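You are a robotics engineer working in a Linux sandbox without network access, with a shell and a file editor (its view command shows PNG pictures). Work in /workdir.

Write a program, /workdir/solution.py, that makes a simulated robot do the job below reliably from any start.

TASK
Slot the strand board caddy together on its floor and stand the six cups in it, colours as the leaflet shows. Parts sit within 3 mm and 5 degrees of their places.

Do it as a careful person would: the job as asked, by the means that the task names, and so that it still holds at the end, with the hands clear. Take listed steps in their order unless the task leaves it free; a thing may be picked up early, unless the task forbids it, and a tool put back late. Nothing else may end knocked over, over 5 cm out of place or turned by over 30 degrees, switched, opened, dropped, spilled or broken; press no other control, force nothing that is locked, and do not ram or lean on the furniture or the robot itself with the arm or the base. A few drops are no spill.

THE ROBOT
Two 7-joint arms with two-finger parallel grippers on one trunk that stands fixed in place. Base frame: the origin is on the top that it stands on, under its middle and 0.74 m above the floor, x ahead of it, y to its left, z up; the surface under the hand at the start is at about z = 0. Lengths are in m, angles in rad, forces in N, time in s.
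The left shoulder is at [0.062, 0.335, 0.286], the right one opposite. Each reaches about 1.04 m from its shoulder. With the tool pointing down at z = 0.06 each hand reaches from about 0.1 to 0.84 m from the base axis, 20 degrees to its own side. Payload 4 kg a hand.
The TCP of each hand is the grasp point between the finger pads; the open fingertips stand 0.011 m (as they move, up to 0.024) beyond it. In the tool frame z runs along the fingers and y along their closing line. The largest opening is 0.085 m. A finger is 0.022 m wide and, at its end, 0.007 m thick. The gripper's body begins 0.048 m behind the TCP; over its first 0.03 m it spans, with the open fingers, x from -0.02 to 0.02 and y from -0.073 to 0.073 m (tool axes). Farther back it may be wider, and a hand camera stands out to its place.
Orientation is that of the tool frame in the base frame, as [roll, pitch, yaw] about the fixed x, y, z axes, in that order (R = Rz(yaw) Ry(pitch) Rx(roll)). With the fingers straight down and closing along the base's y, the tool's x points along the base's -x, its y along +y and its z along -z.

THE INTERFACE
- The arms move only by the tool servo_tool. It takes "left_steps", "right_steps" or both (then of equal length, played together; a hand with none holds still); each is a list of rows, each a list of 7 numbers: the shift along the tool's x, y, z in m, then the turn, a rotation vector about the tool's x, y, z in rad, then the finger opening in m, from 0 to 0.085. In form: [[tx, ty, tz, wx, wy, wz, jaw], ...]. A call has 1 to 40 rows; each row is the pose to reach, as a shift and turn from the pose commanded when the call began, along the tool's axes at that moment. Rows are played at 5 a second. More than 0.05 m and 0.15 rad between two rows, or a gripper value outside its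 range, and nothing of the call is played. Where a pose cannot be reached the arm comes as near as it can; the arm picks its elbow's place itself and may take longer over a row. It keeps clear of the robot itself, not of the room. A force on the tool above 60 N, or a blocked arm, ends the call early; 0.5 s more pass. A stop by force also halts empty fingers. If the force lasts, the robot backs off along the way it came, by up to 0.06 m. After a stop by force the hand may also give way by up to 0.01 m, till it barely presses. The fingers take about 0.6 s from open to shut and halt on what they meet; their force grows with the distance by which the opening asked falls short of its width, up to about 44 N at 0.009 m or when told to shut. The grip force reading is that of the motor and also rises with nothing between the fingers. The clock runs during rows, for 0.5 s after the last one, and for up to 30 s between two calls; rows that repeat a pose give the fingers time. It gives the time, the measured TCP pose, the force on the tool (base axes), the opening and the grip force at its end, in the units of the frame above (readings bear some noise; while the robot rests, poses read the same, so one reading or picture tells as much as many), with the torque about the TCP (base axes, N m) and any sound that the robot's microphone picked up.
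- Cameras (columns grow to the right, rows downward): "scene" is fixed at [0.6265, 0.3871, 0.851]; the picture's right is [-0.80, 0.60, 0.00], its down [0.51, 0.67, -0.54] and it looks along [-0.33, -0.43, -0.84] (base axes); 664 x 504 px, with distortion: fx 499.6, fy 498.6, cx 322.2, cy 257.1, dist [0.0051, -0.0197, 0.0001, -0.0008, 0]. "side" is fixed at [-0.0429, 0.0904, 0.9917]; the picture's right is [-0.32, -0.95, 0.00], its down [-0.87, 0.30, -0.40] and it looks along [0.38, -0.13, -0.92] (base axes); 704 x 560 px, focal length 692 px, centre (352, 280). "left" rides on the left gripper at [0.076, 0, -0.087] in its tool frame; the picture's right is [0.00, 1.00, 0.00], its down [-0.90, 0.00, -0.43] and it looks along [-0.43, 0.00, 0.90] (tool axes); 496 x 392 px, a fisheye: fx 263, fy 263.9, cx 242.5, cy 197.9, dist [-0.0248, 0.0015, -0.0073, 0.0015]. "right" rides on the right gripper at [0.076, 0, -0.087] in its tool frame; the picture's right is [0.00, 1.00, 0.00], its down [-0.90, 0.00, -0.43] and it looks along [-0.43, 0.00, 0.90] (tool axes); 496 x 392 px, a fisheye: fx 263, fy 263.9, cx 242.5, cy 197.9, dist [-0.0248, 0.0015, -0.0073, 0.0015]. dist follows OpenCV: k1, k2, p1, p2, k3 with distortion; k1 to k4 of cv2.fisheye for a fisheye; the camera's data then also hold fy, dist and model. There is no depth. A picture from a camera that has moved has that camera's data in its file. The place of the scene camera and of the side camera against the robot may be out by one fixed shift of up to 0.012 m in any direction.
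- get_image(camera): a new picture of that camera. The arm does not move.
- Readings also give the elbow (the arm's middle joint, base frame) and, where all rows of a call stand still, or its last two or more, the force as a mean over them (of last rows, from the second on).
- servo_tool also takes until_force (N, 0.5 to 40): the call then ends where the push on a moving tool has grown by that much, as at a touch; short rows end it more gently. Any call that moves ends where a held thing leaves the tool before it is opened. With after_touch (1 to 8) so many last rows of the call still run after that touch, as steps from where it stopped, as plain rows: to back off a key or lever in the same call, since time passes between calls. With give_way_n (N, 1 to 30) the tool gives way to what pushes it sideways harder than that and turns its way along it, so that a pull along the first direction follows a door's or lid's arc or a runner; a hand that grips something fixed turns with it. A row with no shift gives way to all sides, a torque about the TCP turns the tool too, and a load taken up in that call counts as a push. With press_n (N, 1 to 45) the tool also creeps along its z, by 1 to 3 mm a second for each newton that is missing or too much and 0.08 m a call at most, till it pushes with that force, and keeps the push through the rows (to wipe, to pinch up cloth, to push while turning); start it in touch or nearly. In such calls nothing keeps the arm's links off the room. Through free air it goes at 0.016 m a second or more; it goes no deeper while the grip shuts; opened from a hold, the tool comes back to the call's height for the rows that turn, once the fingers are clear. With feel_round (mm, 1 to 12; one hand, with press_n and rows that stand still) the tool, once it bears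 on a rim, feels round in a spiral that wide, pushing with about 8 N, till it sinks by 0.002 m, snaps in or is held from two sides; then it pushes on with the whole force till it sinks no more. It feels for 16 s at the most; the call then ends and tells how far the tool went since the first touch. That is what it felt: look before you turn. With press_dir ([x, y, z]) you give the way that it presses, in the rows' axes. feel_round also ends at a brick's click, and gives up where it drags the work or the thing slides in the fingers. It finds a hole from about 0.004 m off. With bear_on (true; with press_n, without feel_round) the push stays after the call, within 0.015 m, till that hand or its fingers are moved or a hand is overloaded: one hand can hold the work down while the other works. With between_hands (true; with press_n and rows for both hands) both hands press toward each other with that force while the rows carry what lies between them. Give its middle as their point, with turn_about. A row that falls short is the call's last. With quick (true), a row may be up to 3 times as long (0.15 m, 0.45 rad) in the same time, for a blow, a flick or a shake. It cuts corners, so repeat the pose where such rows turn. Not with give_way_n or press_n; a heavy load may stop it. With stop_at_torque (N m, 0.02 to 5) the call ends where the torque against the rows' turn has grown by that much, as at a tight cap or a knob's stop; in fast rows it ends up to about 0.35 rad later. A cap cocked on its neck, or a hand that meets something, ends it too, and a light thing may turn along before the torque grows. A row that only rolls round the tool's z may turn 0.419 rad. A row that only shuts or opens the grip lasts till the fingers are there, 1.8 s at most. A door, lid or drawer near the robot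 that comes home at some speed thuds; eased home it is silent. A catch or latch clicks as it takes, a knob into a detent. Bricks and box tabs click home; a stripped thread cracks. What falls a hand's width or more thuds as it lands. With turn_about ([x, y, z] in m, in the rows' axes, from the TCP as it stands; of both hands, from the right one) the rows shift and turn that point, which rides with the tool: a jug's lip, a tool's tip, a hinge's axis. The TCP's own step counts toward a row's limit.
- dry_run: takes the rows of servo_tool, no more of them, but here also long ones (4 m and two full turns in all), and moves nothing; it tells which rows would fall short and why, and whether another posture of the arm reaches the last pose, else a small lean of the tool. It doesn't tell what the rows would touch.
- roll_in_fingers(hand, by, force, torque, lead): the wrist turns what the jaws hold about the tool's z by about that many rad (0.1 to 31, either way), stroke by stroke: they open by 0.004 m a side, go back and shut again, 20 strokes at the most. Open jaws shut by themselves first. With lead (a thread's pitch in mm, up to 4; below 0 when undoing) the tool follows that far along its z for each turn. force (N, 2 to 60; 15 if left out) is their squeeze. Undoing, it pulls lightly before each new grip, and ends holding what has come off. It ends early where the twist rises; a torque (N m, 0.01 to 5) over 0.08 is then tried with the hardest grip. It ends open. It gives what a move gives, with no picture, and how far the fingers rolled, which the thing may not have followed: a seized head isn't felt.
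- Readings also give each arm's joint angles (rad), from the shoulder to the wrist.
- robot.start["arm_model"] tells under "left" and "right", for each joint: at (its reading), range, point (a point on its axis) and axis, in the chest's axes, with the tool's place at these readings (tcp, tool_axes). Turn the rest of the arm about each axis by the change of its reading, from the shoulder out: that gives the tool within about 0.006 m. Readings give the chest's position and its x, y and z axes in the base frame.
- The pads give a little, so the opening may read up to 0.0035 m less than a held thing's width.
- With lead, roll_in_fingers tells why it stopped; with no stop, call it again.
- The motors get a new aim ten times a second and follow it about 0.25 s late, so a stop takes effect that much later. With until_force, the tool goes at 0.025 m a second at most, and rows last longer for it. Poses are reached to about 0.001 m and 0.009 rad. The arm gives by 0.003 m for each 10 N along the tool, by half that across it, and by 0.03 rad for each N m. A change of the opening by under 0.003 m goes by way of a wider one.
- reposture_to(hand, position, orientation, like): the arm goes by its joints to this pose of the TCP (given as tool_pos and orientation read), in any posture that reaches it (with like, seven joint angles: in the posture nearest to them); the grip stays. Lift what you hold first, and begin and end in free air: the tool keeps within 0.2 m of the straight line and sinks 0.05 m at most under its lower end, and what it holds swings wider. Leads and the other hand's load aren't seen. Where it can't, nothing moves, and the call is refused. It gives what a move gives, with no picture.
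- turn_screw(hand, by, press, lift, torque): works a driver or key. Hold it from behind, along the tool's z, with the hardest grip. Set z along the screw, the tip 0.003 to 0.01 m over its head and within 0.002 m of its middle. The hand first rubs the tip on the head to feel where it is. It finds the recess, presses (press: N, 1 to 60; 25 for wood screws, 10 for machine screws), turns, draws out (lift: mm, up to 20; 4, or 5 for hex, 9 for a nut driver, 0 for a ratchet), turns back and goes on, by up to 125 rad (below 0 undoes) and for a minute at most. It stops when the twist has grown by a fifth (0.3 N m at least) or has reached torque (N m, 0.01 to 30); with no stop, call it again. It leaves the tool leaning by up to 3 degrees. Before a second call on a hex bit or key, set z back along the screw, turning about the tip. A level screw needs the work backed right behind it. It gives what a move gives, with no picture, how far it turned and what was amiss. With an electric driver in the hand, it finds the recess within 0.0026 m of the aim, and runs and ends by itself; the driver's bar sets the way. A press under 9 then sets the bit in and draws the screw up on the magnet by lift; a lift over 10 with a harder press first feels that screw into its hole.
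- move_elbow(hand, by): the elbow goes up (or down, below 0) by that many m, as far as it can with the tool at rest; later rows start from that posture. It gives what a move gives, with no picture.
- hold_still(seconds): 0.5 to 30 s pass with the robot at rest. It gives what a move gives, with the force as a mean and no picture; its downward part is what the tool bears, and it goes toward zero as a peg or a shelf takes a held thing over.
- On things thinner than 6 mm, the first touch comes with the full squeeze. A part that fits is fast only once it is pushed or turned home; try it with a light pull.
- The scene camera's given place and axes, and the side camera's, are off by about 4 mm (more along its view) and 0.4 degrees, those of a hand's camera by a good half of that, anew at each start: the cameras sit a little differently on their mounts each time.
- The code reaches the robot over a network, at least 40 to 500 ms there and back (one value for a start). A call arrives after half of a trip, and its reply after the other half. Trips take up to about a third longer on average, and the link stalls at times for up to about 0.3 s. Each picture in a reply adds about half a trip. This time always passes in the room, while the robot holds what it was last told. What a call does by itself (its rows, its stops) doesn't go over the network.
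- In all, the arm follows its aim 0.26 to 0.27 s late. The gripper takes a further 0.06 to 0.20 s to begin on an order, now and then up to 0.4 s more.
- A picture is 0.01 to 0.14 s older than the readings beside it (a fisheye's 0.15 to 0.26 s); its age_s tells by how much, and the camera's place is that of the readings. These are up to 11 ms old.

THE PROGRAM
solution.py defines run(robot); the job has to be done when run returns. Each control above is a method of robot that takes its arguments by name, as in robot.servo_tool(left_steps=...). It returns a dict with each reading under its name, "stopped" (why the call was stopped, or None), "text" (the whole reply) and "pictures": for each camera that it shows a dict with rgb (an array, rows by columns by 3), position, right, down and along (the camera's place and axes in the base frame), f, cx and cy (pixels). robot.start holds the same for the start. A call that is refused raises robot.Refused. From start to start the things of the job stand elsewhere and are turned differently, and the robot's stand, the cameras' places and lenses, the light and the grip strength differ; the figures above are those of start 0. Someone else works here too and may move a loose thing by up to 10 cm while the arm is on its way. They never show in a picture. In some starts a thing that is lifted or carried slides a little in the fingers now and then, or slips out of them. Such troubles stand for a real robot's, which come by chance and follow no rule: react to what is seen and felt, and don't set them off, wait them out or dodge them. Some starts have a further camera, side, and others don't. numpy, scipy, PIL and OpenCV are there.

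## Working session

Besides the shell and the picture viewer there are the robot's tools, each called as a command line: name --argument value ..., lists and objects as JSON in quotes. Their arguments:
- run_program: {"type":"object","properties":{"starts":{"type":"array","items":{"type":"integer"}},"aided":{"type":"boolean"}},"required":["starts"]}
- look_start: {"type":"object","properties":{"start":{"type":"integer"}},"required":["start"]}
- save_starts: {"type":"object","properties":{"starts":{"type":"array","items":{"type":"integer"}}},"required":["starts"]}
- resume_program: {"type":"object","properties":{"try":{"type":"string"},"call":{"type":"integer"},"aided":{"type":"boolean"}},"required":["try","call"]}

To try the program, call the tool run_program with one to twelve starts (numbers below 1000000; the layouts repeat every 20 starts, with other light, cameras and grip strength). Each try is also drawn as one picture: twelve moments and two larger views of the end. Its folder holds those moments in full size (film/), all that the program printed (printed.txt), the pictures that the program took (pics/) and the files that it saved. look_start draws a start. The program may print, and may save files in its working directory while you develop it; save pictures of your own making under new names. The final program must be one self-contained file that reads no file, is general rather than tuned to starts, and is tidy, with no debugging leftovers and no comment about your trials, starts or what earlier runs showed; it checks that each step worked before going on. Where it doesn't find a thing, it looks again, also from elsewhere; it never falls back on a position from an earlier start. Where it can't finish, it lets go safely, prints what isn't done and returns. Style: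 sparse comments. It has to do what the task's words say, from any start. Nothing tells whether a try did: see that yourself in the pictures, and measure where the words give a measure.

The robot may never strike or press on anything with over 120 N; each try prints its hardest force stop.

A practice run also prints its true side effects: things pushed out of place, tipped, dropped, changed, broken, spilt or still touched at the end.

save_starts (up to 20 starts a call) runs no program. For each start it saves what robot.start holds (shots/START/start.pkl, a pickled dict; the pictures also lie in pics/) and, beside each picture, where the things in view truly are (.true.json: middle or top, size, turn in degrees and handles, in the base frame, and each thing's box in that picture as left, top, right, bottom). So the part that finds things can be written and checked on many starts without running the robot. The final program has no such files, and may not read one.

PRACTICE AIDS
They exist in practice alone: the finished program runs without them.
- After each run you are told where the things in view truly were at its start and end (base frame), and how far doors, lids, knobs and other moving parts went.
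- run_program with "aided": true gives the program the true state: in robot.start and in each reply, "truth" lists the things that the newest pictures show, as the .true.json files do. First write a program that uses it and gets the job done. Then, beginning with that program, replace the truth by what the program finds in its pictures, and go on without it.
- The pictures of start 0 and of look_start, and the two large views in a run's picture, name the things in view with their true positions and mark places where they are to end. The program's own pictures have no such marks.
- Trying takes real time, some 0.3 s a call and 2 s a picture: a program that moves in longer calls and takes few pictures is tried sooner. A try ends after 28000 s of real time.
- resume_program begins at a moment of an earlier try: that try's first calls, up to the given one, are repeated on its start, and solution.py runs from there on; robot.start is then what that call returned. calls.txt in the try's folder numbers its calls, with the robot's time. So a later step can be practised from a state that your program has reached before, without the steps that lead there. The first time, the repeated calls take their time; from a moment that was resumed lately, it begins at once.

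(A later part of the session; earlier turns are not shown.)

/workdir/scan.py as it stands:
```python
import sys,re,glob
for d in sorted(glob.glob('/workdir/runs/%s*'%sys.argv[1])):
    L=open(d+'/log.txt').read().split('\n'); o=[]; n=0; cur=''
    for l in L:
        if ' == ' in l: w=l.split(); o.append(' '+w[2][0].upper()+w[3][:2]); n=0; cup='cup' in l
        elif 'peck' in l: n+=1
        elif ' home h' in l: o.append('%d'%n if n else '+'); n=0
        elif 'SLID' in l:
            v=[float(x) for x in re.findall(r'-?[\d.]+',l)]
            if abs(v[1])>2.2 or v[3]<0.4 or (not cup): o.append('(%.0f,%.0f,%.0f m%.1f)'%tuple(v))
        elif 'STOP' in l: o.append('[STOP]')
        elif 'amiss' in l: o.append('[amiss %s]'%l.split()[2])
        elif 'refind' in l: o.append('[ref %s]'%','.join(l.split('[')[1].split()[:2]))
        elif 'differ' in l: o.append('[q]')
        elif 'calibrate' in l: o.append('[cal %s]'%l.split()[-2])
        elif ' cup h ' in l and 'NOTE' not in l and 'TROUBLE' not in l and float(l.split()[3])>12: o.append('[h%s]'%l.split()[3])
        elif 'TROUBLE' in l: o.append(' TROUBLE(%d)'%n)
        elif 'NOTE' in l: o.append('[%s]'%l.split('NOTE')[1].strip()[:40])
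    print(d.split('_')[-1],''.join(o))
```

run_program --starts '[224,228,230,231,233,234,235,237,238,239,240,241]'

```text
start 224: the program ran to its end; ended at 785 s after 306 calls; force stops 0; side effects: none; picture: runs/031_start224/film.png
truly, at the start (base frame, m): caddy floor middle [0.339, -0.183, 0.006], turned -103.0 degrees; caddy side middle [0.244, 0.091, 0.034], turned -73.0 degrees; caddy side middle [0.347, 0.123, 0.034], turned -73.0 degrees; cross board middle [0.278, 0.102, 0.028], turned -73.0 degrees; cross board middle [0.312, 0.113, 0.028], turned -73.0 degrees; cross board middle [0.381, 0.134, 0.028], turned -73.0 degrees; cross board middle [0.416, 0.145, 0.028], turned -73.0 degrees; handle board middle [0.45, 0.155, 0.066], turned -73.0 degrees; red parts cup middle [0.287, -0.53, 0.031], turned -53.0 degrees; red parts cup middle [0.581, -0.465, 0.031], turned 8.0 degrees; yellow parts cup middle [0.093, -0.188, 0.031], turned -104.0 degrees; yellow parts cup middle [0.161, -0.392, 0.031], turned -154.0 degrees; blue parts cup middle [0.48, -0.375, 0.031], turned -86.0 degrees; blue parts cup middle [0.323, -0.429, 0.031], turned 117.0 degrees; slotted board holder middle [0.347, 0.123, 0.011], turned -73.0 degrees; spacer sleeve middle [0.385, -0.615, 0.011], turned -90.0 degrees
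truly, at the end (base frame, m): caddy floor middle [0.339, -0.184, 0.006], turned -103.0 degrees; caddy side middle [0.401, -0.198, 0.029], turned -103.0 degrees; caddy side middle [0.278, -0.17, 0.029], turned -103.0 degrees; cross board middle [0.361, -0.092, 0.034], turned -13.0 degrees; cross board middle [0.347, -0.154, 0.034], turned -13.0 degrees; cross board middle [0.332, -0.215, 0.034], turned -13.0 degrees; cross board middle [0.318, -0.277, 0.034], turned -13.0 degrees; handle board middle [0.339, -0.185, 0.072], turned -103.0 degrees; red parts cup middle [0.356, -0.252, 0.043], turned -13.0 degrees; red parts cup middle [0.323, -0.116, 0.043], turned 77.0 degrees; yellow parts cup middle [0.308, -0.178, 0.043], turned -103.0 degrees; yellow parts cup middle [0.37, -0.192, 0.043], turned -103.0 degrees; blue parts cup middle [0.383, -0.131, 0.043], turned -14.0 degrees; blue parts cup middle [0.295, -0.238, 0.043], turned 167.0 degrees; caddy leaflet middle [0.67, -0.192, 0.133], turned -91.0 degrees; slotted board holder middle [0.346, 0.123, 0.011], turned -73.0 degrees
The caddy is together and the six cups stand in it.

start 228: the program ran to its end; ended at 779 s after 315 calls; force stops 0; side effects: none; picture: runs/031_start228/film.png
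truly, at the start (base frame, m): caddy floor middle [0.386, -0.038, 0.006], turned 86.0 degrees; caddy side middle [0.241, 0.257, 0.034], turned -69.0 degrees; caddy side middle [0.342, 0.296, 0.034], turned -69.0 degrees; cross board middle [0.275, 0.27, 0.028], turned -69.0 degrees; cross board middle [0.309, 0.283, 0.028], turned -69.0 degrees; cross board middle [0.376, 0.308, 0.028], turned -69.0 degrees; cross board middle [0.41, 0.321, 0.028], turned -69.0 degrees; handle board middle [0.443, 0.334, 0.066], turned -69.0 degrees; red parts cup middle [0.534, -0.29, 0.031], turned 157.0 degrees; red parts cup middle [0.401, -0.332, 0.031], turned 61.0 degrees; yellow parts cup middle [0.2, 0.014, 0.031], turned 37.0 degrees; yellow parts cup middle [0.053, -0.17, 0.031], turned 173.0 degrees; blue parts cup middle [0.429, -0.239, 0.031], turned 151.0 degrees; blue parts cup middle [0.096, -0.03, 0.031], turned 163.0 degrees; slotted board holder middle [0.342, 0.296, 0.011], turned -69.0 degrees; caddy leaflet middle [0.636, 0.078, 0.133], turned -87.0 degrees
truly, at the end (base frame, m): caddy floor middle [0.385, -0.039, 0.006], turned 86.0 degrees; caddy side middle [0.322, -0.034, 0.029], turned -94.0 degrees; caddy side middle [0.448, -0.043, 0.029], turned -94.0 degrees; cross board middle [0.378, -0.132, 0.034], turned 176.0 degrees; cross board middle [0.383, -0.069, 0.034], turned 176.0 degrees; cross board middle [0.387, -0.006, 0.034], turned 176.0 degrees; cross board middle [0.392, 0.056, 0.034], turned 176.0 degrees; handle board middle [0.385, -0.037, 0.072], turned -94.0 degrees; red parts cup middle [0.359, 0.027, 0.043], turned 176.0 degrees; red parts cup middle [0.412, -0.103, 0.043], turned 86.0 degrees; yellow parts cup middle [0.354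, -0.037, 0.043], turned 85.0 degrees; yellow parts cup middle [0.417, -0.041, 0.043], turned 176.0 degrees; blue parts cup middle [0.422, 0.022, 0.043], turned 176.0 degrees; blue parts cup middle [0.35, -0.099, 0.043], turned 176.0 degrees; caddy leaflet middle [0.636, 0.078, 0.133], turned -87.0 degrees; spacer sleeve middle [0.385, -0.415, 0.011], turned -90.0 degrees
The caddy is together and the six cups stand in it.

start 230: the program ran to its end; ended at 753 s after 292 calls; force stops 0; side effects: none; picture: runs/031_start230/film.png
truly, at the start (base frame, m): caddy floor middle [0.341, -0.124, 0.006], turned -100.0 degrees; caddy side middle [0.268, 0.234, 0.034], turned -109.0 degrees; caddy side middle [0.37, 0.199, 0.034], turned -109.0 degrees; cross board middle [0.302, 0.223, 0.028], turned -109.0 degrees; cross board middle [0.336, 0.211, 0.028], turned -109.0 degrees; cross board middle [0.404, 0.187, 0.028], turned -109.0 degrees; cross board middle [0.438, 0.175, 0.028], turned -109.0 degrees; handle board middle [0.472, 0.163, 0.066], turned -109.0 degrees; red parts cup middle [0.096, -0.201, 0.031], turned -170.0 degrees; red parts cup middle [0.558, -0.308, 0.031], turned 6.0 degrees; yellow parts cup middle [0.449, -0.373, 0.031], turned -99.0 degrees; yellow parts cup middle [0.526, -0.469, 0.031], turned 53.0 degrees; blue parts cup middle [0.509, -0.227, 0.031], turned -64.0 degrees; blue parts cup middle [0.321, -0.324, 0.031], turned -117.0 degrees; slotted board holder middle [0.37, 0.199, 0.011], turned -109.0 degrees; caddy leaflet middle [0.672, -0.035, 0.133], turned -89.0 degrees
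truly, at the end (base frame, m): caddy floor middle [0.341, -0.122, 0.006], turned -99.0 degrees; caddy side middle [0.279, -0.113, 0.029], turned -99.0 degrees; caddy side middle [0.403, -0.133, 0.029], turned -99.0 degrees; cross board middle [0.336, -0.154, 0.034], turned 171.0 degrees; cross board middle [0.346, -0.092, 0.034], turned 171.0 degrees; cross board middle [0.326, -0.216, 0.034], turned 171.0 degrees; cross board middle [0.356, -0.03, 0.034], turned 171.0 degrees; handle board middle [0.341, -0.123, 0.072], turned -99.0 degrees; red parts cup middle [0.32, -0.056, 0.043], turned -99.0 degrees; red parts cup middle [0.363, -0.19, 0.043], turned -8.0 degrees; yellow parts cup middle [0.372, -0.128, 0.043], turned -9.0 degrees; yellow parts cup middle [0.311, -0.118, 0.043], turned 81.0 degrees; blue parts cup middle [0.3, -0.18, 0.043], turned -99.0 degrees; blue parts cup middle [0.382, -0.065, 0.043], turned 171.0 degrees; caddy leaflet middle [0.672, -0.035, 0.133], turned -89.0 degrees; slotted board holder middle [0.37, 0.199, 0.011], turned -109.0 degrees
The caddy is together and the six cups stand in it.

start 231: the program ran to its end; ended at 804 s after 285 calls; force stops 0; side effects: none; picture: runs/031_start231/film.png
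truly, at the start (base frame, m): caddy floor middle [0.388, 0.0, 0.006], turned 9.0 degrees; caddy side middle [0.195, 0.297, 0.034], turned -100.0 degrees; caddy side middle [0.301, 0.279, 0.034], turned -100.0 degrees; cross board middle [0.23, 0.291, 0.028], turned -100.0 degrees; cross board middle [0.266, 0.285, 0.028], turned -100.0 degrees; cross board middle [0.337, 0.273, 0.028], turned -100.0 degrees; cross board middle [0.372, 0.266, 0.028], turned -100.0 degrees; handle board middle [0.408, 0.26, 0.066], turned -100.0 degrees; red parts cup middle [0.202, -0.08, 0.031], turned 113.0 degrees; red parts cup middle [0.287, -0.162, 0.031], turned -37.0 degrees; yellow parts cup middle [0.367, -0.319, 0.031], turned 142.0 degrees; yellow parts cup middle [0.405, -0.227, 0.031], turned -34.0 degrees; blue parts cup middle [0.577, -0.291, 0.031], turned 77.0 degrees; blue parts cup middle [0.257, -0.26, 0.031], turned -129.0 degrees; slotted board holder middle [0.301, 0.279, 0.011], turned -100.0 degrees; caddy leaflet middle [0.657, 0.039, 0.133], turned -87.0 degrees
truly, at the end (base frame, m): caddy floor middle [0.389, 0.001, 0.006], turned 10.0 degrees; caddy side middle [0.378, 0.063, 0.029], turned -171.0 degrees; caddy side middle [0.399, -0.061, 0.029], turned -171.0 degrees; cross board middle [0.295, -0.014, 0.034], turned -80.0 degrees; cross board middle [0.357, -0.004, 0.034], turned -80.0 degrees; cross board middle [0.419, 0.007, 0.034], turned -80.0 degrees; cross board middle [0.481, 0.017, 0.034], turned -80.0 degrees; handle board middle [0.388, 0.002, 0.072], turned -171.0 degrees; red parts cup middle [0.445, 0.044, 0.043], turned 100.0 degrees; red parts cup middle [0.333, -0.04, 0.043], turned -80.0 degrees; yellow parts cup middle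 [0.384, 0.033, 0.043], turned -170.0 degrees; yellow parts cup middle [0.394, -0.029, 0.043], turned 10.0 degrees; blue parts cup middle [0.322, 0.022, 0.043], turned 100.0 degrees; blue parts cup middle [0.456, -0.019, 0.043], turned -170.0 degrees; caddy leaflet middle [0.657, 0.039, 0.133], turned -87.0 degrees; slotted board holder middle [0.301, 0.279, 0.011], turned -100.0 degrees
The caddy is together and the six cups stand in it.

start 233: the program ran to its end; ended at 775 s after 300 calls; force stops 0; side effects: none; picture: runs/031_start233/film.png
truly, at the start (base frame, m): caddy floor middle [0.374, -0.137, 0.006], turned -94.0 degrees; caddy side middle [0.253, 0.17, 0.034], turned -68.0 degrees; caddy side middle [0.353, 0.21, 0.034], turned -68.0 degrees; cross board middle [0.287, 0.183, 0.028], turned -68.0 degrees; cross board middle [0.32, 0.197, 0.028], turned -68.0 degrees; cross board middle [0.387, 0.224, 0.028], turned -68.0 degrees; cross board middle [0.42, 0.237, 0.028], turned -68.0 degrees; handle board middle [0.454, 0.251, 0.066], turned -68.0 degrees; red parts cup middle [0.226, -0.082, 0.031], turned 47.0 degrees; red parts cup middle [0.19, -0.311, 0.031], turned 81.0 degrees; yellow parts cup middle [0.518, -0.373, 0.031], turned -143.0 degrees; yellow parts cup middle [0.432, -0.352, 0.031], turned 108.0 degrees; blue parts cup middle [0.511, -0.104, 0.031], turned 92.0 degrees; blue parts cup middle [0.29, -0.349, 0.031], turned 114.0 degrees; slotted board holder middle [0.353, 0.21, 0.011], turned -68.0 degrees; caddy leaflet middle [0.673, -0.082, 0.133], turned -88.0 degrees
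truly, at the end (base frame, m): caddy floor middle [0.378, -0.137, 0.006], turned -93.0 degrees; caddy side middle [0.315, -0.134, 0.029], turned -93.0 degrees; caddy side middle [0.441, -0.14, 0.029], turned -93.0 degrees; cross board middle [0.377, -0.168, 0.034], turned -3.0 degrees; cross board middle [0.38, -0.105, 0.034], turned -3.0 degrees; cross board middle [0.383, -0.042, 0.034], turned -3.0 degrees; cross board middle [0.374, -0.231, 0.034], turned 177.0 degrees; handle board middle [0.378, -0.137, 0.072], turned -93.0 degrees; red parts cup middle [0.406, -0.201, 0.043], turned -3.0 degrees; red parts cup middle [0.35, -0.073, 0.043], turned 88.0 degrees; yellow parts cup middle [0.347, -0.135, 0.043], turned -93.0 degrees; yellow parts cup middle [0.409, -0.138, 0.043], turned 87.0 degrees; blue parts cup middle [0.342, -0.199, 0.043], turned 88.0 degrees; blue parts cup middle [0.412, -0.076, 0.043], turned 87.0 degrees; caddy leaflet middle [0.673, -0.082, 0.133], turned -88.0 degrees; slotted board holder middle [0.353, 0.21, 0.011], turned -68.0 degrees
The caddy is together and the six cups stand in it.

start 234: the program ran to its end; ended at 887 s after 319 calls; force stops 0; side effects: none; picture: runs/031_start234/film.png
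truly, at the start (base frame, m): caddy floor middle [0.418, 0.238, 0.006], turned -177.0 degrees; caddy side middle [0.152, 0.629, 0.034], turned -117.0 degrees; caddy side middle [0.249, 0.58, 0.034], turned -117.0 degrees; cross board middle [0.184, 0.612, 0.028], turned -117.0 degrees; cross board middle [0.217, 0.596, 0.028], turned -117.0 degrees; cross board middle [0.281, 0.564, 0.028], turned -117.0 degrees; cross board middle [0.313, 0.548, 0.028], turned -117.0 degrees; handle board middle [0.345, 0.532, 0.066], turned -117.0 degrees; red parts cup middle [0.063, 0.123, 0.031], turned -99.0 degrees; red parts cup middle [0.209, 0.022, 0.031], turned 74.0 degrees; yellow parts cup middle [0.562, -0.028, 0.031], turned 1.0 degrees; yellow parts cup middle [0.471, 0.038, 0.031], turned 135.0 degrees; blue parts cup middle [0.239, 0.107, 0.031], turned 36.0 degrees; blue parts cup middle [0.211, 0.23, 0.031], turned -100.0 degrees; slotted board holder middle [0.249, 0.58, 0.011], turned -117.0 degrees; spacer sleeve middle [0.385, -0.115, 0.011], turned -90.0 degrees
truly, at the end (base frame, m): caddy floor middle [0.427, 0.241, 0.006], turned -176.0 degrees; caddy side middle [0.431, 0.179, 0.029], turned -176.0 degrees; caddy side middle [0.422, 0.304, 0.029], turned -176.0 degrees; cross board middle [0.396, 0.239, 0.034], turned 94.0 degrees; cross board middle [0.458, 0.244, 0.034], turned 94.0 degrees; cross board middle [0.521, 0.249, 0.034], turned -86.0 degrees; cross board middle [0.333, 0.234, 0.034], turned 94.0 degrees; handle board middle [0.427, 0.242, 0.072], turned -176.0 degrees; red parts cup middle [0.488, 0.277, 0.043], turned 4.0 degrees; red parts cup middle [0.366, 0.205, 0.043], turned 94.0 degrees; yellow parts cup middle [0.424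, 0.273, 0.043], turned 5.0 degrees; yellow parts cup middle [0.429, 0.21, 0.043], turned -176.0 degrees; blue parts cup middle [0.361, 0.268, 0.043], turned 4.0 degrees; blue parts cup middle [0.492, 0.215, 0.043], turned -85.0 degrees; caddy leaflet middle [0.679, 0.259, 0.133], turned -90.0 degrees; spacer sleeve middle [0.385, -0.115, 0.011], turned -90.0 degrees
The caddy is together and the six cups stand in it.

start 235: the program ran to its end; ended at 1077 s after 412 calls; force stops 0; side effects: none; picture: runs/031_start235/film.png
truly, at the start (base frame, m): caddy floor middle [0.354, -0.094, 0.006], turned -91.0 degrees; caddy side middle [0.225, 0.262, 0.034], turned -109.0 degrees; caddy side middle [0.327, 0.226, 0.034], turned -109.0 degrees; cross board middle [0.259, 0.25, 0.028], turned -109.0 degrees; cross board middle [0.293, 0.238, 0.028], turned -109.0 degrees; cross board middle [0.361, 0.214, 0.028], turned -109.0 degrees; cross board middle [0.395, 0.202, 0.028], turned -109.0 degrees; handle board middle [0.428, 0.19, 0.066], turned -109.0 degrees; red parts cup middle [0.164, -0.114, 0.031], turned 58.0 degrees; red parts cup middle [0.44, -0.305, 0.031], turned 114.0 degrees; yellow parts cup middle [0.353, -0.267, 0.031], turned 104.0 degrees; yellow parts cup middle [0.385, -0.399, 0.031], turned -178.0 degrees; blue parts cup middle [0.495, -0.144, 0.031], turned 123.0 degrees; blue parts cup middle [0.204, -0.345, 0.031], turned 170.0 degrees; slotted board holder middle [0.327, 0.226, 0.011], turned -109.0 degrees; caddy leaflet middle [0.664, -0.122, 0.133], turned -92.0 degrees
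truly, at the end (base frame, m): caddy floor middle [0.355, -0.096, 0.006], turned -91.0 degrees; caddy side middle [0.293, -0.094, 0.029], turned -91.0 degrees; caddy side middle [0.419, -0.096, 0.029], turned -91.0 degrees; cross board middle [0.354, -0.189, 0.034], turned 179.0 degrees; cross board middle [0.355, -0.126, 0.034], turned 179.0 degrees; cross board middle [0.356, -0.063, 0.034], turned 179.0 degrees; cross board middle [0.358, 0.0, 0.034], turned 179.0 degrees; handle board middle [0.356, -0.095, 0.072], turned -91.0 degrees; red parts cup middle [0.386, -0.158, 0.043], turned -1.0 degrees; red parts cup middle [0.325, -0.033, 0.043], turned 179.0 degrees; yellow parts cup middle [0.386, -0.097, 0.043], turned 89.0 degrees; yellow parts cup middle [0.324, -0.095, 0.043], turned -91.0 degrees; blue parts cup middle [0.389, -0.033, 0.043], turned 179.0 degrees; blue parts cup middle [0.322, -0.158, 0.043], turned 90.0 degrees; caddy leaflet middle [0.664, -0.122, 0.133], turned -92.0 degrees; slotted board holder middle [0.327, 0.226, 0.011], turned -109.0 degrees
Not in place: cross board.

start 237: the program ran to its end; ended at 829 s after 315 calls; force stops 0; side effects: none; picture: runs/031_start237/film.png
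truly, at the start (base frame, m): caddy floor middle [0.33, -0.015, 0.006], turned 59.0 degrees; caddy side middle [0.262, 0.365, 0.034], turned -108.0 degrees; caddy side middle [0.364, 0.332, 0.034], turned -108.0 degrees; cross board middle [0.296, 0.354, 0.028], turned -108.0 degrees; cross board middle [0.33, 0.343, 0.028], turned -108.0 degrees; cross board middle [0.399, 0.321, 0.028], turned -108.0 degrees; cross board middle [0.433, 0.31, 0.028], turned -108.0 degrees; handle board middle [0.467, 0.298, 0.066], turned -108.0 degrees; red parts cup middle [0.21, -0.328, 0.031], turned -42.0 degrees; red parts cup middle [0.295, -0.348, 0.031], turned 166.0 degrees; yellow parts cup middle [0.373, -0.211, 0.031], turned -58.0 degrees; yellow parts cup middle [0.512, -0.011, 0.031], turned 6.0 degrees; blue parts cup middle [0.55, -0.234, 0.031], turned -161.0 degrees; blue parts cup middle [0.512, -0.357, 0.031], turned 24.0 degrees; slotted board holder middle [0.364, 0.332, 0.011], turned -108.0 degrees; caddy leaflet middle [0.667, 0.071, 0.133], turned -91.0 degrees
truly, at the end (base frame, m): caddy floor middle [0.334, -0.013, 0.006], turned 58.0 degrees; caddy side middle [0.281, 0.021, 0.029], turned -122.0 degrees; caddy side middle [0.387, -0.046, 0.029], turned -122.0 degrees; cross board middle [0.351, 0.014, 0.034], turned 148.0 degrees; cross board middle [0.317, -0.039, 0.034], turned 148.0 degrees; cross board middle [0.284, -0.092, 0.034], turned 148.0 degrees; cross board middle [0.384, 0.067, 0.034], turned 148.0 degrees; handle board middle [0.334, -0.013, 0.072], turned -122.0 degrees; red parts cup middle [0.34, 0.058, 0.043], turned -32.0 degrees; red parts cup middle [0.327, -0.084, 0.043], turned 148.0 degrees; yellow parts cup middle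 [0.36, -0.029, 0.043], turned -32.0 degrees; yellow parts cup middle [0.307, 0.004, 0.043], turned -32.0 degrees; blue parts cup middle [0.275, -0.048, 0.043], turned -122.0 degrees; blue parts cup middle [0.395, 0.024, 0.043], turned 59.0 degrees; caddy leaflet middle [0.667, 0.071, 0.133], turned -91.0 degrees
The caddy is together and the six cups stand in it.

start 238: the program ran to its end; ended at 845 s after 301 calls; force stops 0; side effects: none; picture: runs/031_start238/film.png
truly, at the start (base frame, m): caddy floor middle [0.395, -0.218, 0.006], turned -98.0 degrees; caddy side middle [0.178, 0.07, 0.034], turned -91.0 degrees; caddy side middle [0.286, 0.068, 0.034], turned -91.0 degrees; cross board middle [0.214, 0.069, 0.028], turned -91.0 degrees; cross board middle [0.25, 0.069, 0.028], turned -91.0 degrees; cross board middle [0.322, 0.067, 0.028], turned -91.0 degrees; cross board middle [0.358, 0.066, 0.028], turned -91.0 degrees; handle board middle [0.394, 0.066, 0.066], turned -91.0 degrees; red parts cup middle [0.202, -0.333, 0.031], turned -15.0 degrees; red parts cup middle [0.21, -0.42, 0.031], turned 90.0 degrees; yellow parts cup middle [0.329, -0.51, 0.031], turned 30.0 degrees; yellow parts cup middle [0.532, -0.456, 0.031], turned 178.0 degrees; blue parts cup middle [0.441, -0.429, 0.031], turned 105.0 degrees; blue parts cup middle [0.095, -0.45, 0.031], turned -177.0 degrees; spacer sleeve middle [0.385, -0.615, 0.011], turned -90.0 degrees; slotted board holder middle [0.286, 0.068, 0.011], turned -91.0 degrees
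truly, at the end (base frame, m): caddy floor middle [0.394, -0.217, 0.006], turned -98.0 degrees; caddy side middle [0.456, -0.227, 0.029], turned -98.0 degrees; caddy side middle [0.332, -0.208, 0.029], turned -98.0 degrees; cross board middle [0.38, -0.311, 0.034], turned 172.0 degrees; cross board middle [0.389, -0.249, 0.034], turned 172.0 degrees; cross board middle [0.399, -0.187, 0.034], turned 172.0 degrees; cross board middle [0.408, -0.124, 0.034], turned 172.0 degrees; handle board middle [0.394, -0.218, 0.072], turned -98.0 degrees; red parts cup middle [0.373, -0.151, 0.043], turned -9.0 degrees; red parts cup middle [0.416, -0.284, 0.043], turned 82.0 degrees; yellow parts cup middle [0.363, -0.213, 0.043], turned 82.0 degrees; yellow parts cup middle [0.426, -0.222, 0.043], turned -99.0 degrees; blue parts cup middle [0.354, -0.276, 0.043], turned 172.0 degrees; blue parts cup middle [0.434, -0.161, 0.043], turned -99.0 degrees; caddy leaflet middle [0.652, -0.131, 0.133], turned -94.0 degrees; slotted board holder middle [0.286, 0.068, 0.011], turned -91.0 degrees
The caddy is together and the six cups stand in it.

start 239: the program ran to its end; ended at 830 s after 303 calls; force stops 0; side effects: none; picture: runs/031_start239/film.png
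truly, at the start (base frame, m): caddy floor middle [0.255, -0.114, 0.006], turned -90.0 degrees; caddy side middle [0.157, 0.185, 0.034], turned -100.0 degrees; caddy side middle [0.263, 0.166, 0.034], turned -100.0 degrees; cross board middle [0.192, 0.179, 0.028], turned -100.0 degrees; cross board middle [0.228, 0.173, 0.028], turned -100.0 degrees; cross board middle [0.299, 0.16, 0.028], turned -100.0 degrees; cross board middle [0.334, 0.154, 0.028], turned -100.0 degrees; handle board middle [0.37, 0.148, 0.066], turned -100.0 degrees; red parts cup middle [0.288, -0.417, 0.031], turned 29.0 degrees; red parts cup middle [0.063, -0.195, 0.031], turned 17.0 degrees; yellow parts cup middle [0.495, -0.389, 0.031], turned 61.0 degrees; yellow parts cup middle [0.401, -0.55, 0.031], turned -67.0 degrees; blue parts cup middle [0.385, -0.314, 0.031], turned -86.0 degrees; blue parts cup middle [0.197, -0.33, 0.031], turned 5.0 degrees; caddy leaflet middle [0.567, -0.092, 0.133], turned -93.0 degrees; spacer sleeve middle [0.335, -0.565, 0.011], turned -90.0 degrees
truly, at the end (base frame, m): caddy floor middle [0.253, -0.113, 0.006], turned -89.0 degrees; caddy side middle [0.19, -0.115, 0.029], turned -89.0 degrees; caddy side middle [0.316, -0.113, 0.029], turned -89.0 degrees; cross board middle [0.252, -0.083, 0.034], turned -179.0 degrees; cross board middle [0.251, -0.02, 0.034], turned -179.0 degrees; cross board middle [0.253, -0.146, 0.034], turned -179.0 degrees; cross board middle [0.254, -0.209, 0.034], turned -179.0 degrees; handle board middle [0.252, -0.114, 0.072], turned -89.0 degrees; red parts cup middle [0.221, -0.051, 0.043], turned 91.0 degrees; red parts cup middle [0.285, -0.177, 0.043], turned -89.0 degrees; yellow parts cup middle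 [0.222, -0.114, 0.043], turned 91.0 degrees; yellow parts cup middle [0.285, -0.113, 0.043], turned 1.0 degrees; blue parts cup middle [0.284, -0.05, 0.043], turned 1.0 degrees; blue parts cup middle [0.222, -0.177, 0.043], turned -179.0 degrees; caddy leaflet middle [0.567, -0.092, 0.133], turned -93.0 degrees; slotted board holder middle [0.263, 0.166, 0.011], turned -100.0 degrees
The caddy is together and the six cups stand in it.

start 240: the program ran to its end; ended at 766 s after 302 calls; force stops 0; side effects: none; picture: runs/031_start240/film.png
truly, at the start (base frame, m): caddy floor middle [0.215, -0.099, 0.006], turned -10.0 degrees; caddy side middle [0.305, 0.167, 0.034], turned -87.0 degrees; caddy side middle [0.413, 0.172, 0.034], turned -87.0 degrees; cross board middle [0.341, 0.169, 0.028], turned -87.0 degrees; cross board middle [0.377, 0.171, 0.028], turned -87.0 degrees; cross board middle [0.448, 0.174, 0.028], turned -87.0 degrees; cross board middle [0.484, 0.176, 0.028], turned -87.0 degrees; handle board middle [0.52, 0.178, 0.066], turned -87.0 degrees; red parts cup middle [0.45, -0.012, 0.031], turned -160.0 degrees; red parts cup middle [0.352, -0.28, 0.031], turned -129.0 degrees; yellow parts cup middle [0.523, -0.374, 0.031], turned -163.0 degrees; yellow parts cup middle [0.297, -0.401, 0.031], turned -74.0 degrees; blue parts cup middle [0.501, -0.25, 0.031], turned 157.0 degrees; blue parts cup middle [0.413, -0.142, 0.031], turned -156.0 degrees; slotted board holder middle [0.413, 0.172, 0.011], turned -87.0 degrees; spacer sleeve middle [0.385, -0.465, 0.011], turned -90.0 degrees
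truly, at the end (base frame, m): caddy floor middle [0.216, -0.1, 0.006], turned -10.0 degrees; caddy side middle [0.226, -0.037, 0.029], turned -10.0 degrees; caddy side middle [0.205, -0.162, 0.029], turned 170.0 degrees; cross board middle [0.308, -0.116, 0.034], turned -100.0 degrees; cross board middle [0.246, -0.105, 0.034], turned -100.0 degrees; cross board middle [0.184, -0.094, 0.034], turned -100.0 degrees; cross board middle [0.122, -0.084, 0.034], turned -100.0 degrees; handle board middle [0.215, -0.1, 0.072], turned 170.0 degrees; red parts cup middle [0.147, -0.12, 0.043], turned 170.0 degrees; red parts cup middle [0.283, -0.079, 0.043], turned -100.0 degrees; yellow parts cup middle [0.221, -0.068, 0.043], turned -99.0 degrees; yellow parts cup middle [0.211, -0.131, 0.043], turned -100.0 degrees; blue parts cup middle [0.272, -0.141, 0.043], turned 170.0 degrees; blue parts cup middle [0.159, -0.059, 0.043], turned -100.0 degrees; slotted board holder middle [0.412, 0.173, 0.011], turned -88.0 degrees; flanged bush middle [0.25, -0.475, 0.015], turned -90.0 degrees
The caddy is together and the six cups stand in it.

start 241: the program ran to its end; ended at 778 s after 290 calls; force stops 0; side effects: none; picture: runs/031_start241/film.png
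truly, at the start (base frame, m): caddy floor middle [0.375, -0.048, 0.006], turned 79.0 degrees; caddy side middle [0.249, 0.245, 0.034], turned -94.0 degrees; caddy side middle [0.357, 0.238, 0.034], turned -94.0 degrees; cross board middle [0.285, 0.243, 0.028], turned -94.0 degrees; cross board middle [0.321, 0.24, 0.028], turned -94.0 degrees; cross board middle [0.393, 0.235, 0.028], turned -94.0 degrees; cross board middle [0.429, 0.233, 0.028], turned -94.0 degrees; handle board middle [0.465, 0.23, 0.066], turned -94.0 degrees; red parts cup middle [0.437, -0.41, 0.031], turned 43.0 degrees; red parts cup middle [0.127, -0.116, 0.031], turned 116.0 degrees; yellow parts cup middle [0.301, -0.227, 0.031], turned -161.0 degrees; yellow parts cup middle [0.251, -0.356, 0.031], turned 126.0 degrees; blue parts cup middle [0.44, -0.292, 0.031], turned 30.0 degrees; blue parts cup middle [0.136, -0.248, 0.031], turned -160.0 degrees; caddy leaflet middle [0.61, -0.074, 0.133], turned -91.0 degrees; slotted board holder middle [0.357, 0.238, 0.011], turned -94.0 degrees
truly, at the end (base frame, m): caddy floor middle [0.375, -0.048, 0.006], turned 79.0 degrees; caddy side middle [0.313, -0.036, 0.029], turned -101.0 degrees; caddy side middle [0.437, -0.059, 0.029], turned -101.0 degrees; cross board middle [0.358, -0.141, 0.034], turned 169.0 degrees; cross board middle [0.369, -0.079, 0.034], turned 169.0 degrees; cross board middle [0.381, -0.017, 0.034], turned 169.0 degrees; cross board middle [0.392, 0.045, 0.034], turned 169.0 degrees; handle board middle [0.375, -0.048, 0.072], turned -101.0 degrees; red parts cup middle [0.395, -0.115, 0.043], turned 80.0 degrees; red parts cup middle [0.356, 0.019, 0.043], turned 170.0 degrees; yellow parts cup middle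 [0.344, -0.043, 0.043], turned -100.0 degrees; yellow parts cup middle [0.406, -0.054, 0.043], turned 170.0 degrees; blue parts cup middle [0.333, -0.103, 0.043], turned 79.0 degrees; blue parts cup middle [0.418, 0.008, 0.043], turned -101.0 degrees; caddy leaflet middle [0.61, -0.074, 0.133], turned -91.0 degrees; slotted board holder middle [0.357, 0.238, 0.011], turned -94.0 degrees
The caddy is together and the six cups stand in it.
```

```bash
cd /workdir && OMP_NUM_THREADS=1 python scan.py 031 2>&1 | cut -c1-520; grep -n "seat cross\|NOTE\|TROUBLE" runs/031_start235/log.txt | cut -c1-200
```

```text
start224 [reposture right [ 0.34  0.11  0.22  1.38][cal 1.00][cal 0.98] Lsi1 Lsi1 Lcr1 Lcr1 Lcr1 Lha1 Lcr1 Lha(0,0,14 m0.8)1 Lye Rye Lbl Rre[ref 34.8,-49.6] Rre Rre Rbl
start228 [reposture left [ 0.28  0.11  0.15  1.38 ][cal 0.96][cal 0.95] Lsi1 Rsi1 Rcr(-0,3,0 m0.7)1 Rcr(-4,22,0 m0.6)(-1,-0,56 m0.7)2 Lcr1 Lha1 Lcr(0,6,0 m0.7)2 Lha(1,6,0 m0.9)1 Lye Lye Lbl Rre[ref -0.,-0.1] Rre[ref -5.5,2.][ref 0.2,-0.3](0,0,0 m0.0) Rbl
start230 [reposture right [ 0.23  0.11  0.1   1.38][cal 0.96][cal 0.90] Lsi1 Rsi1 Rcr(-0,4,0 m0.6)1 Rcr1 Rcr1 Rha1 Rcr1 Rha1 Rye Rye Rbl Rre Lre[ref 0.5,0.5] Lbl[ref -0.2,-0.1]
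start231 [reposture left [ 0.25  0.11  0.12  1.38 ][cal 0.93][cal 1.00] Rsi1 Rsi(0,20,0 m0.4)1 Rcr1 Rcr1 Rcr(-1,6,0 m0.7)1 Rha1 Rcr1 Rha1 Rye Rye Rbl[ref -0.2,-0.2] Rre[ref -0.3,-0.3] Rre(0,-0,0 m0.3)(-1,4,0 m0.8) Rbl
start233 [reposture right [ 0.27  0.11  0.15  1.38][cal 0.99][cal 0.96] Lsi1 Lsi1 Lcr1 Lcr1 Lcr1 Lha1 Lcr1 Lha1 Rye Rye Rbl[ref -0.3,0.1](-0,0,0 m0.0) Rre[q] Lre Lbl[ref -0.4,0.3][ref -0.,-0.3]
start234 [cal 0.99][cal 1.00] Lsi1 Lsi1 Lcr1 Lcr1 Lcr(-0,4,0 m0.8)1 Lha1 Lcr1 Lha1 Lye Lye[STOP][recover the yellow cup slipped out of th][found yellow cup 1.97 [466.  58.  31.] [] Lye Lbl(0,0,0 m0.1) Lre Lre Lbl
start235 [reposture right [ 0.29  0.11  0.17  1.38][cal 1.00][cal 0.94] Lsi1 Rsi1 Rcr1 Rcr1 Rcr(0,6,0 m0.7)1 Rha1 Rcr1 Rha(-0,7,0 m0.7)1 Rye Rye Rbl Rre(-0,5,0 m0.7) Rre[ref -57.4,63.6] Rre[ref 0.7,-0.2] Lbl[recover the blue cup slipped out of the ][STOP][found blue cup 1.54 [ 148. -315.   30.] ] Lbl Rbl[STOP][recover the blue cup slipped out of the ][found blue cup 1.83 [165.   4.  25.] [-0] Rbl Rbl[q][STOP][recover the blue cup slipped out of the ][found blue cup 1.88 [484.  27.  32.] [-0] Rbl
start237 [cal 0.99][cal 0.98] Lsi(0,2,0 m0.7)1 Lsi1 Lcr1 Lcr1 Lcr1 Lha1 Lcr(0,3,0 m0.7)1 Lha[q]1 Lye[ref -28.2,-81.] Lye Lye Rbl[ref 0.2,-0.](0,5,0 m0.7) Rre Lre Rbl
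start238 [reposture right [ 0.35  0.1   0.24  1.39][half way][cal 1.00][cal 0.99] Lsi1 Rsi1 Rcr1 Rcr1 Rcr1 Rha1 Rcr1 Rha1 Rye Rye Rbl(0,0,0 m0.0) Rre Lre Rbl
start239 [reposture right [ 0.26  0.11  0.14  1.38][cal 0.98][cal 1.00] Lsi1 Rsi1 Rcr1 Rcr1 Rcr1 Rha1 Rcr1 Rha1 Rye Rye[ref -54.6,27.2] Rye Rbl Rre Lre Lbl
start240 [reposture right [ 0.25  0.11  0.12  1.38][cal 0.98][cal 1.00] Lsi1 Lsi1 Lcr1 Lcr(0,13,0 m0.7)1 Lcr1 Lha(0,0,-38 m0.8)2 Lcr1 Lha1 Rye Rye Rbl Lre Lre Rbl[ref -0.3,-0.3]
start241 [cal 0.97][cal 0.98] Lsi1 Rsi1 Rcr1 Rcr1 Rcr1 Rha1 Rcr1 Rha1 Rye Rye Rbl[ref -0.4,-0.5] Rre Rre Lbl
1:19 NOTE reposture right [ 0.29  0.11  0.17  1.38 -0.02  1.65  0.02] [ 0.32  0.11  0.2   1.38 -0.02  1.65  0.03]
52:244    seat cross board [ 1.2 -0.1  0.7] at [ 353.3 -190.4   34.7] off 1.4 turn 0.6 ag 1.00 like 1.00 1.00
67:284    seat cross board [1.2 0.  0.4] at [ 354.6 -126.7   34.4] off 1.3 turn 0.7 ag 1.00 like 1.00 1.00
84:327    seat cross board [ 0.9 -0.2 -0.4] at [357.  -64.3  33.6] off 1.0 turn 0.4 ag 1.00 like 1.00 1.00
112:401    seat cross board [ 0.   0.1 -0.5] at [357.4  -1.2  33.5] off 0.5 turn 0.2 ag 1.00 like 1.00 1.00
141:458    seat cross board [ 0.4  0.6 -0.1] at [ 354.8 -189.7   33.9] off 0.7 turn 0.6 ag 0.94 like 1.00 0.96
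142:458    seat cross board [0.4 0.7 0. ] at [ 355.6 -126.7   34. ] off 0.8 turn 0.4 ag 0.98 like 1.00 0.77
143:458    seat cross board [ 0.6  0.6 -0.2] at [356.7 -63.8  33.8] off 0.9 turn 0.3 ag 0.97 like 1.00 0.72
144:458    seat cross board [ 1.2  0.6 -0.5] at [358.2  -0.8  33.5] off 1.4 turn 0.5 ag 0.91 like 1.00 0.91
232:687 NOTE recover the blue cup slipped out of the left hand
242:699 NOTE found blue cup 1.54 [ 148. -315.   30.] [-0.98 -0.21 -0.01] spot [ 208. -320.   30.]
254:788 NOTE recover the blue cup slipped out of the right hand
269:813 NOTE found blue cup 1.83 [165.   4.  25.] [-0.15  0.99  0.03] spot [179.  12.  30.]
284:907 NOTE recover the blue cup slipped out of the right hand
299:935 NOTE found blue cup 1.88 [484.  27.  32.] [-0.01 -0.    1.  ] spot [510.  34.  30.]
332:1013    seat cross board [ 0.4  0.6 -0.1] at [ 354.8 -189.7   33.9] off 0.8 turn 0.7 ag 0.90 like 0.90 0.96
333:1013    seat cross board [ 0.4  0.8 -0.1] at [ 355.7 -126.6   33.9] off 0.9 turn 0.4 ag 0.80 like 0.81 0.38
334:1013    seat cross board [ 0.7  0.7 -0.7] at [356.9 -63.7  33.3] off 1.2 turn 0.2 ag 0.87 like 0.92 0.53
335:1013    seat cross board [ 2.5  0.7 -1.7] at [359.5  -0.7  32.3] off 3.2 turn 1.3 ag 0.79 like 0.93 0.74
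360:1040    seat cross board [ 0.3  0.6 -0.2] at [ 354.6 -189.9   33.8] off 0.7 turn 0.7 ag 0.96 like 0.93 0.96
361:1040    seat cross board [ 0.4  0.8 -0. ] at [ 355.6 -126.7   34. ] off 0.9 turn 0.4 ag 0.80 like 0.80 0.39
362:1040    seat cross board [ 0.7  0.7 -0.6] at [356.7 -63.8  33.4] off 1.2 turn 0.1 ag 0.94 like 0.93 0.54
363:1040    seat cross board [ 2.9  0.8 -2. ] at [359.7  -0.7  32. ] off 3.6 turn 1.3 ag 0.81 like 0.92 0.75
388:1066    seat cross board [ 0.3  0.6 -0.5] at [ 354.7 -189.8   33.5] off 0.8 turn 0.6 ag 0.98 like 0.91 0.96
389:1066    seat cross board [ 0.5  0.8 -0.2] at [ 355.7 -126.5   33.8] off 1.0 turn 0.3 ag 0.82 like 0.79 0.39
390:1066    seat cross board [ 0.9  0.8 -0.7] at [357.  -63.5  33.3] off 1.4 turn 0.2 ag 0.82 like 0.91 0.55
391:1066    seat cross board [ 3.   0.8 -2.4] at [360.   -0.6  31.6] off 3.9 turn 1.7 ag 0.77 like 0.93 0.74
```

```bash
cd /workdir && sed -n 218,325p runs/031_start235/log.txt | grep -v "guess\|keep#" | cut -c1-250
```

```text
640 lifted err [ 0.2 -0.3  1.2 -4.2 -0.1 -2.8] aim [0. 0. 0.] F [0.6 0.1 0.8] M [0.02 0.02 0.02] op 2.7 
645 look#96 floor [ 0.6 -0.7  0.   0.   0.   0. ] sd [0.07 0.05 0.   0.   0.   0.74] ag 0.91 50
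652    cup h 5.2 [-0.7  0.6  0.4]
652 look#97 floor [-0.1  0.2  0.   0.   0.   0.9] sd [0.06 0.07 0.   0.   0.   1.09] ag 0.97 38
652    centre [ 0.3 -0.   0.1  4.3 -0.4  2.1] [-0.7  0.6  0.4]
657 look#98 floor [ 0.   0.1  0.   0.   0.  -2.1] sd [0.06 0.05 0.   0.   0.   0.71] ag 0.92 49
657 look#99 floor [ 0.1  0.   0.   0.   0.  -0.2] sd [0.06 0.05 0.   0.   0.   0.73] ag 0.92 49
 red cup [-1.2  0.   0.5 -6.3 -0.8  3.8] sd [0.53 0.52 0.37 8.36 9.04 6.09] ag 1.00 65
657    seat red cup [0.2 1.2 0.5] at [ 386.2 -158.4   43.5] off 1.3 turn 0.4 ag 1.00 like 0.79 0.83
657 == left blue cup [   0.    24.7   65.2 3102.8    0.     0. ] to [ 323.  -158.6   12.     0.     0.  3126.3] w 0.0028
676 look#100 blue cup [   1.6    0.8    0.     0.     0.  -196. ] sd [0.13 0.11 0.   0.   0.   6.57] ag 0.92 122
679 look#101 blue cup [-0.3  0.7  0.   0.   0.  12.1] sd [0.21 0.12 0.   0.   0.   6.87] ag 0.74 74
682 down err [ 0.4 -0.1  0.1  3.2  2.   0.8] aim [ 0.  0. -0.] F [0.5 1.4 0.7] M [ 0.01 -0.03  0.02] op 14.0 
684 shut err [ 0.4 -0.1  0.   3.2  2.   0.8] aim [ 0.  0. -0.] F [-0.4 -0.  -0.2] M [0.01 0.03 0.04] op 2.8 
687 NOTE recover the blue cup slipped out of the left hand
688 STOP stopped in row 1 (left hand): the held thing left the tool; the commanded pose is now the measured one op 0.0 [ 207.1 -319.5  140.9]
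699 NOTE found blue cup 1.54 [ 148. -315.   30.] [-0.98 -0.21 -0.01] spot [ 208. -320.   30.]
699 == left blue cup [    0.     14.8    22.4   815.5   815.5 -1412.5] to [ 179.5  -31.    25.3   16.9 2213.8 2213.8] w 0.0492
722 look#106 blue cup [  -3.2   -3.4    1.7    2.7  -16.5 -186.9] sd [0.13 0.35 0.53 7.78 4.06 5.01] ag 0.82 332
729 down err [-1.   0.1  0.3  0.8 -1.5  1.4] aim [ 0. -0.  0.] F [ 0.2 -0.3 -0.7] M [-0.01  0.01  0.02] op 64.4 
731 shut err [-1.   0.2 -0.1  0.8 -1.5  1.4] aim [ 0. -0.  0.] F [-0.4  0.1 -1.6] M [0.01 0.02 0.01] op 50.1 
734 lifted err [-0.9  0.1 -1.8  0.8 -1.5  1.4] aim [ 0. -0.  0.] F [-0.7  0.   0.7] M [-0.01 -0.03  0.01] op 50.1 
743    cup h 0.6 [-0.6  0.2  1. ]
747 == right blue cup [    0.     12.1    43.1  1760.  -1760.    729. ] to [ 510.    60.     0.     0.     0.  3126.3] w 0.0492
776 look#108 blue cup [  1.1  -0.2  -0.2 -17.5   5.2   1.5] sd [0.26 0.35 0.68 3.88 4.03 3.7 ] ag 1.00 219
782 down err [ 0.6  0.6 -0.4 -1.7  1.9 -1.4] aim [0. 0. 0.] F [0.5 0.3 0.4] M [0.01 0.01 0.01] op 64.4 
784 shut err [ 0.5  0.6 -0.3 -1.7  1.9 -1.4] aim [0. 0. 0.] F [-0.2 -0.6 -1.2] M [ 0.02  0.03 -0.01] op 50.6 
788 STOP stopped in row 13 (right hand): the held thing left the tool; the commanded pose is now the measured one op 0.0 [179.   12.  113.2]
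788 NOTE recover the blue cup slipped out of the right hand
813 look#115 floor [-1.4  0.5  0.   0.   0.  -0.4] sd [0.09 0.12 0.   0.   0.   1.43] ag 0.60 123
813 look#116 rack [ 0.2 -0.7  0.   0.   0.  -0.8] sd [0.22 0.23 0.   0.   0.   2.27] ag 0.98 222
813 NOTE found blue cup 1.83 [165.   4.  25.] [-0.15  0.99  0.03] spot [179.  12.  30.]
813 == right blue cup [    0.     14.8    39.6  1583.5 -1583.5   914.2] to [ 510.    60.     0.     0.     0.  3125.9] w 0.0492
854 look#119 blue cup [-0.1 -0.7 -0.7  3.7  8.6 33.6] sd [0.17 0.25 0.25 4.57 3.11 3.38] ag 0.93 389
861 down err [ 0.8  0.1  0.3 -4.2 -2.6 -1. ] aim [0. 0. 0.] F [-0.   0.9  0. ] M [-0.02 -0.01  0.01] op 64.2 
863 shut err [ 1.   0.2  0.1 -4.2 -2.6 -1. ] aim [0. 0. 0.] F [ 0.  -0.4 -0.7] M [-0.02 -0.    0.  ] op 50.4 
866 lifted err [ 0.4  0.  -0.3 -4.2 -2.6 -1. ] aim [-0.  0. -0.] F [-0.9  0.2  1.2] M [ 0.01 -0.02  0.02] op 50.4 
874    cup h -0.4 [-0.1 -0.2  3.2]
879 look#120 blue cup [-1.6  0.6  0.   0.   0.  -5.4] sd [0.09 0.08 0.   0.   0.   6.15] ag 0.91 126
879 == right blue cup [  -0.    24.7   65.2    0.  3141.   -60.9] to [ 323.5 -157.2   12.     0.     0.  3125.9] w 0.0028
   joints differ [ 1.15  0.95  1.05  1.29 -0.85  1.34 -0.13] expected [ 1.08  0.88  0.85  1.29 -0.69  1.24 -0.23]
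896 look#121 blue cup [ 0.4  0.3  0.   0.   0.  12.3] sd [0.16 0.11 0.   0.   0.   7.3 ] ag 0.88 92
898 look#122 blue cup [ 0.3  0.1  0.   0.   0.  -6. ] sd [0.19 0.11 0.   0.   0.   7.86] ag 0.77 76
902 down err [-1.1  0.2  0.3 -0.2  6.8 -5. ] aim [ 0.  0. -0.] F [ 0.3 -0.1  1. ] M [ 0.02 -0.01 -0.02] op 14.2 
904 shut err [-1.1  0.2  0.1 -0.2  6.8 -5. ] aim [ 0.  0. -0.] F [-0.1  0.9  0.5] M [-0.04  0.03  0.03] op 2.8 
907 STOP stopped in row 13 (right hand): the held thing left the tool; the commanded pose is now the measured one op 0.1 [509.1  34.4 138.9]
907 NOTE recover the blue cup slipped out of the right hand
935 look#129 floor [2.  0.3 0.  0.  0.  2.3] sd [0.06 0.05 0.   0.   0.   0.65] ag 0.95 174
935 look#130 rack [ 1.4  0.2  0.   0.   0.  -1.5] sd [0.28 0.27 0.   0.   0.   3.  ] ag 0.89 199
935 NOTE found blue cup 1.88 [484.  27.  32.] [-0.01 -0.    1.  ] spot [510.  34.  30.]
935 == right blue cup [   24.7    -0.     65.2 -2201.9 -2201.9    42.7] to [  323.9  -159.2    12.     -0.     -0.  -1584.1] w 0.0028
961 look#133 blue cup [  0.4   0.1  -0.5   7.9 -10.8  -0.2] sd [0.27 0.28 0.48 3.92 3.97 4.4 ] ag 0.95 334
968 down err [0.1 0.7 1.1 1.1 2.4 1.8] aim [ 0.  0. -0.] F [-0.4  0.  -0.5] M [-0.01  0.04 -0.03] op 13.6 
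969 shut err [0.1 0.7 1.1 1.1 2.4 1.8] aim [ 0.  0. -0.] F [ 0.7  0.1 -0.5] M [ 0.    0.02 -0.01] op 2.7 
972 lifted err [-0.4  0.8  1.   0.1  2.4  1.8] aim [0. 0. 0.] F [ 0.  -0.  -0.8] M [ 0.01  0.02 -0.  ] op 2.7 
977 look#134 floor [-1.2 -1.3  0.   0.   0.  -0.3] sd [0.05 0.03 0.   0.   0.   0.52] ag 0.98 105
984    cup h 5.5 [0.5 0.1 0.3]
984 look#135 floor [ 0.1  0.1  0.   0.   0.  -0. ] sd [0.05 0.05 0.   0.   0.   0.82] ag 1.00 77
984    centre [ 1.2  0.1  0.   1.5 -0.8 -0.4] [0.5 0.1 0.3]
987    centre [-0.7 -0.2 -0.1 -6.2 -0.4  0.3] [ 0.3 -0.5 -1.5]
988    centre [-0.7  0.   0.1  2.8  1.6  0.2] [-0.5 -0.2 -0.8]
994 look#136 floor [0.2 0.1 0.  0.  0.  0.5] sd [0.05 0.03 0.   0.   0.   0.5 ] ag 0.99 96
994 look#137 floor [-0.1 -0.   0.   0.   0.  -0.2] sd [0.05 0.03 0.   0.   0.   0.51] ag 0.99 96
 blue cup [ 0.4 -0.8  0.4 -0.4  6.3  2.5] sd [0.54 0.58 0.43 9.62 8.71 6.45] ag 1.00 44
994    seat blue cup [-0.7 -0.6  0.4] at [ 322.1 -158.8   43.4] off 1.0 turn 0.4 ag 1.00 like 0.94 0.55
1013 look#138 floor [ 0.2  0.4  0.   0.   0.  -0.9] sd [0.05 0.04 0.   0.   0.   0.52] ag 1.00 203
1013 look#141 floor [0.1 0.1 0.  0.  0.  0.6] sd [0.07 0.05 0.   0.   0.   0.64] ag 0.98 425
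 side board [-0.1 -0.  -0.5 -0.5 -0.7 -0.6] sd [0.22 0.31 0.36 7.33 4.07 1.55] ag 0.89 101
 side board [-0.1 -0.  -0.1  2.2 -0.5 -0.5] sd [0.2  0.3  0.22 6.97 2.81 1.18] ag 0.90 185
 cross board [-0.   0.  -0.1  2.5  1.   0. ] sd [0.24 0.3  0.33 7.31 4.86 2.01] ag 0.90 86
 cross board [-0.  -0.1 -0.1  1.  -0.8 -0.3] sd [0.21 0.3  0.33 7.19 5.15 1.82] ag 0.80 79
 cross board [-0.  -0.1 -0.5 -2.2 -5.7 -0.8] sd [0.23 0.32 0.31 7.4  5.58 1.88] ag 0.87 92
 cross board [ -1.   -0.1  -1.2   2.5 -18.9   2.6] sd [0.28 0.33 0.56 7.62 6.95 2.22] ag 0.79 76
 handle board [-0.3 -0.   0.1 -0.3  0.2 -0.8] sd [0.15 0.18 0.09 1.55 2.05 1.02] ag 0.86 404
 yellow cup [-0.9  0.3  0.6 -0.6 -0.8 -6. ] sd [0.43 0.47 0.2  8.9  7.55 5.31] ag 0.79 146
 yellow cup [ 0.1 -0.3 -0.1 -3.3  4.1 -0.6] sd [0.41 0.45 0.18 8.59 7.84 5.39] ag 0.96 163
```

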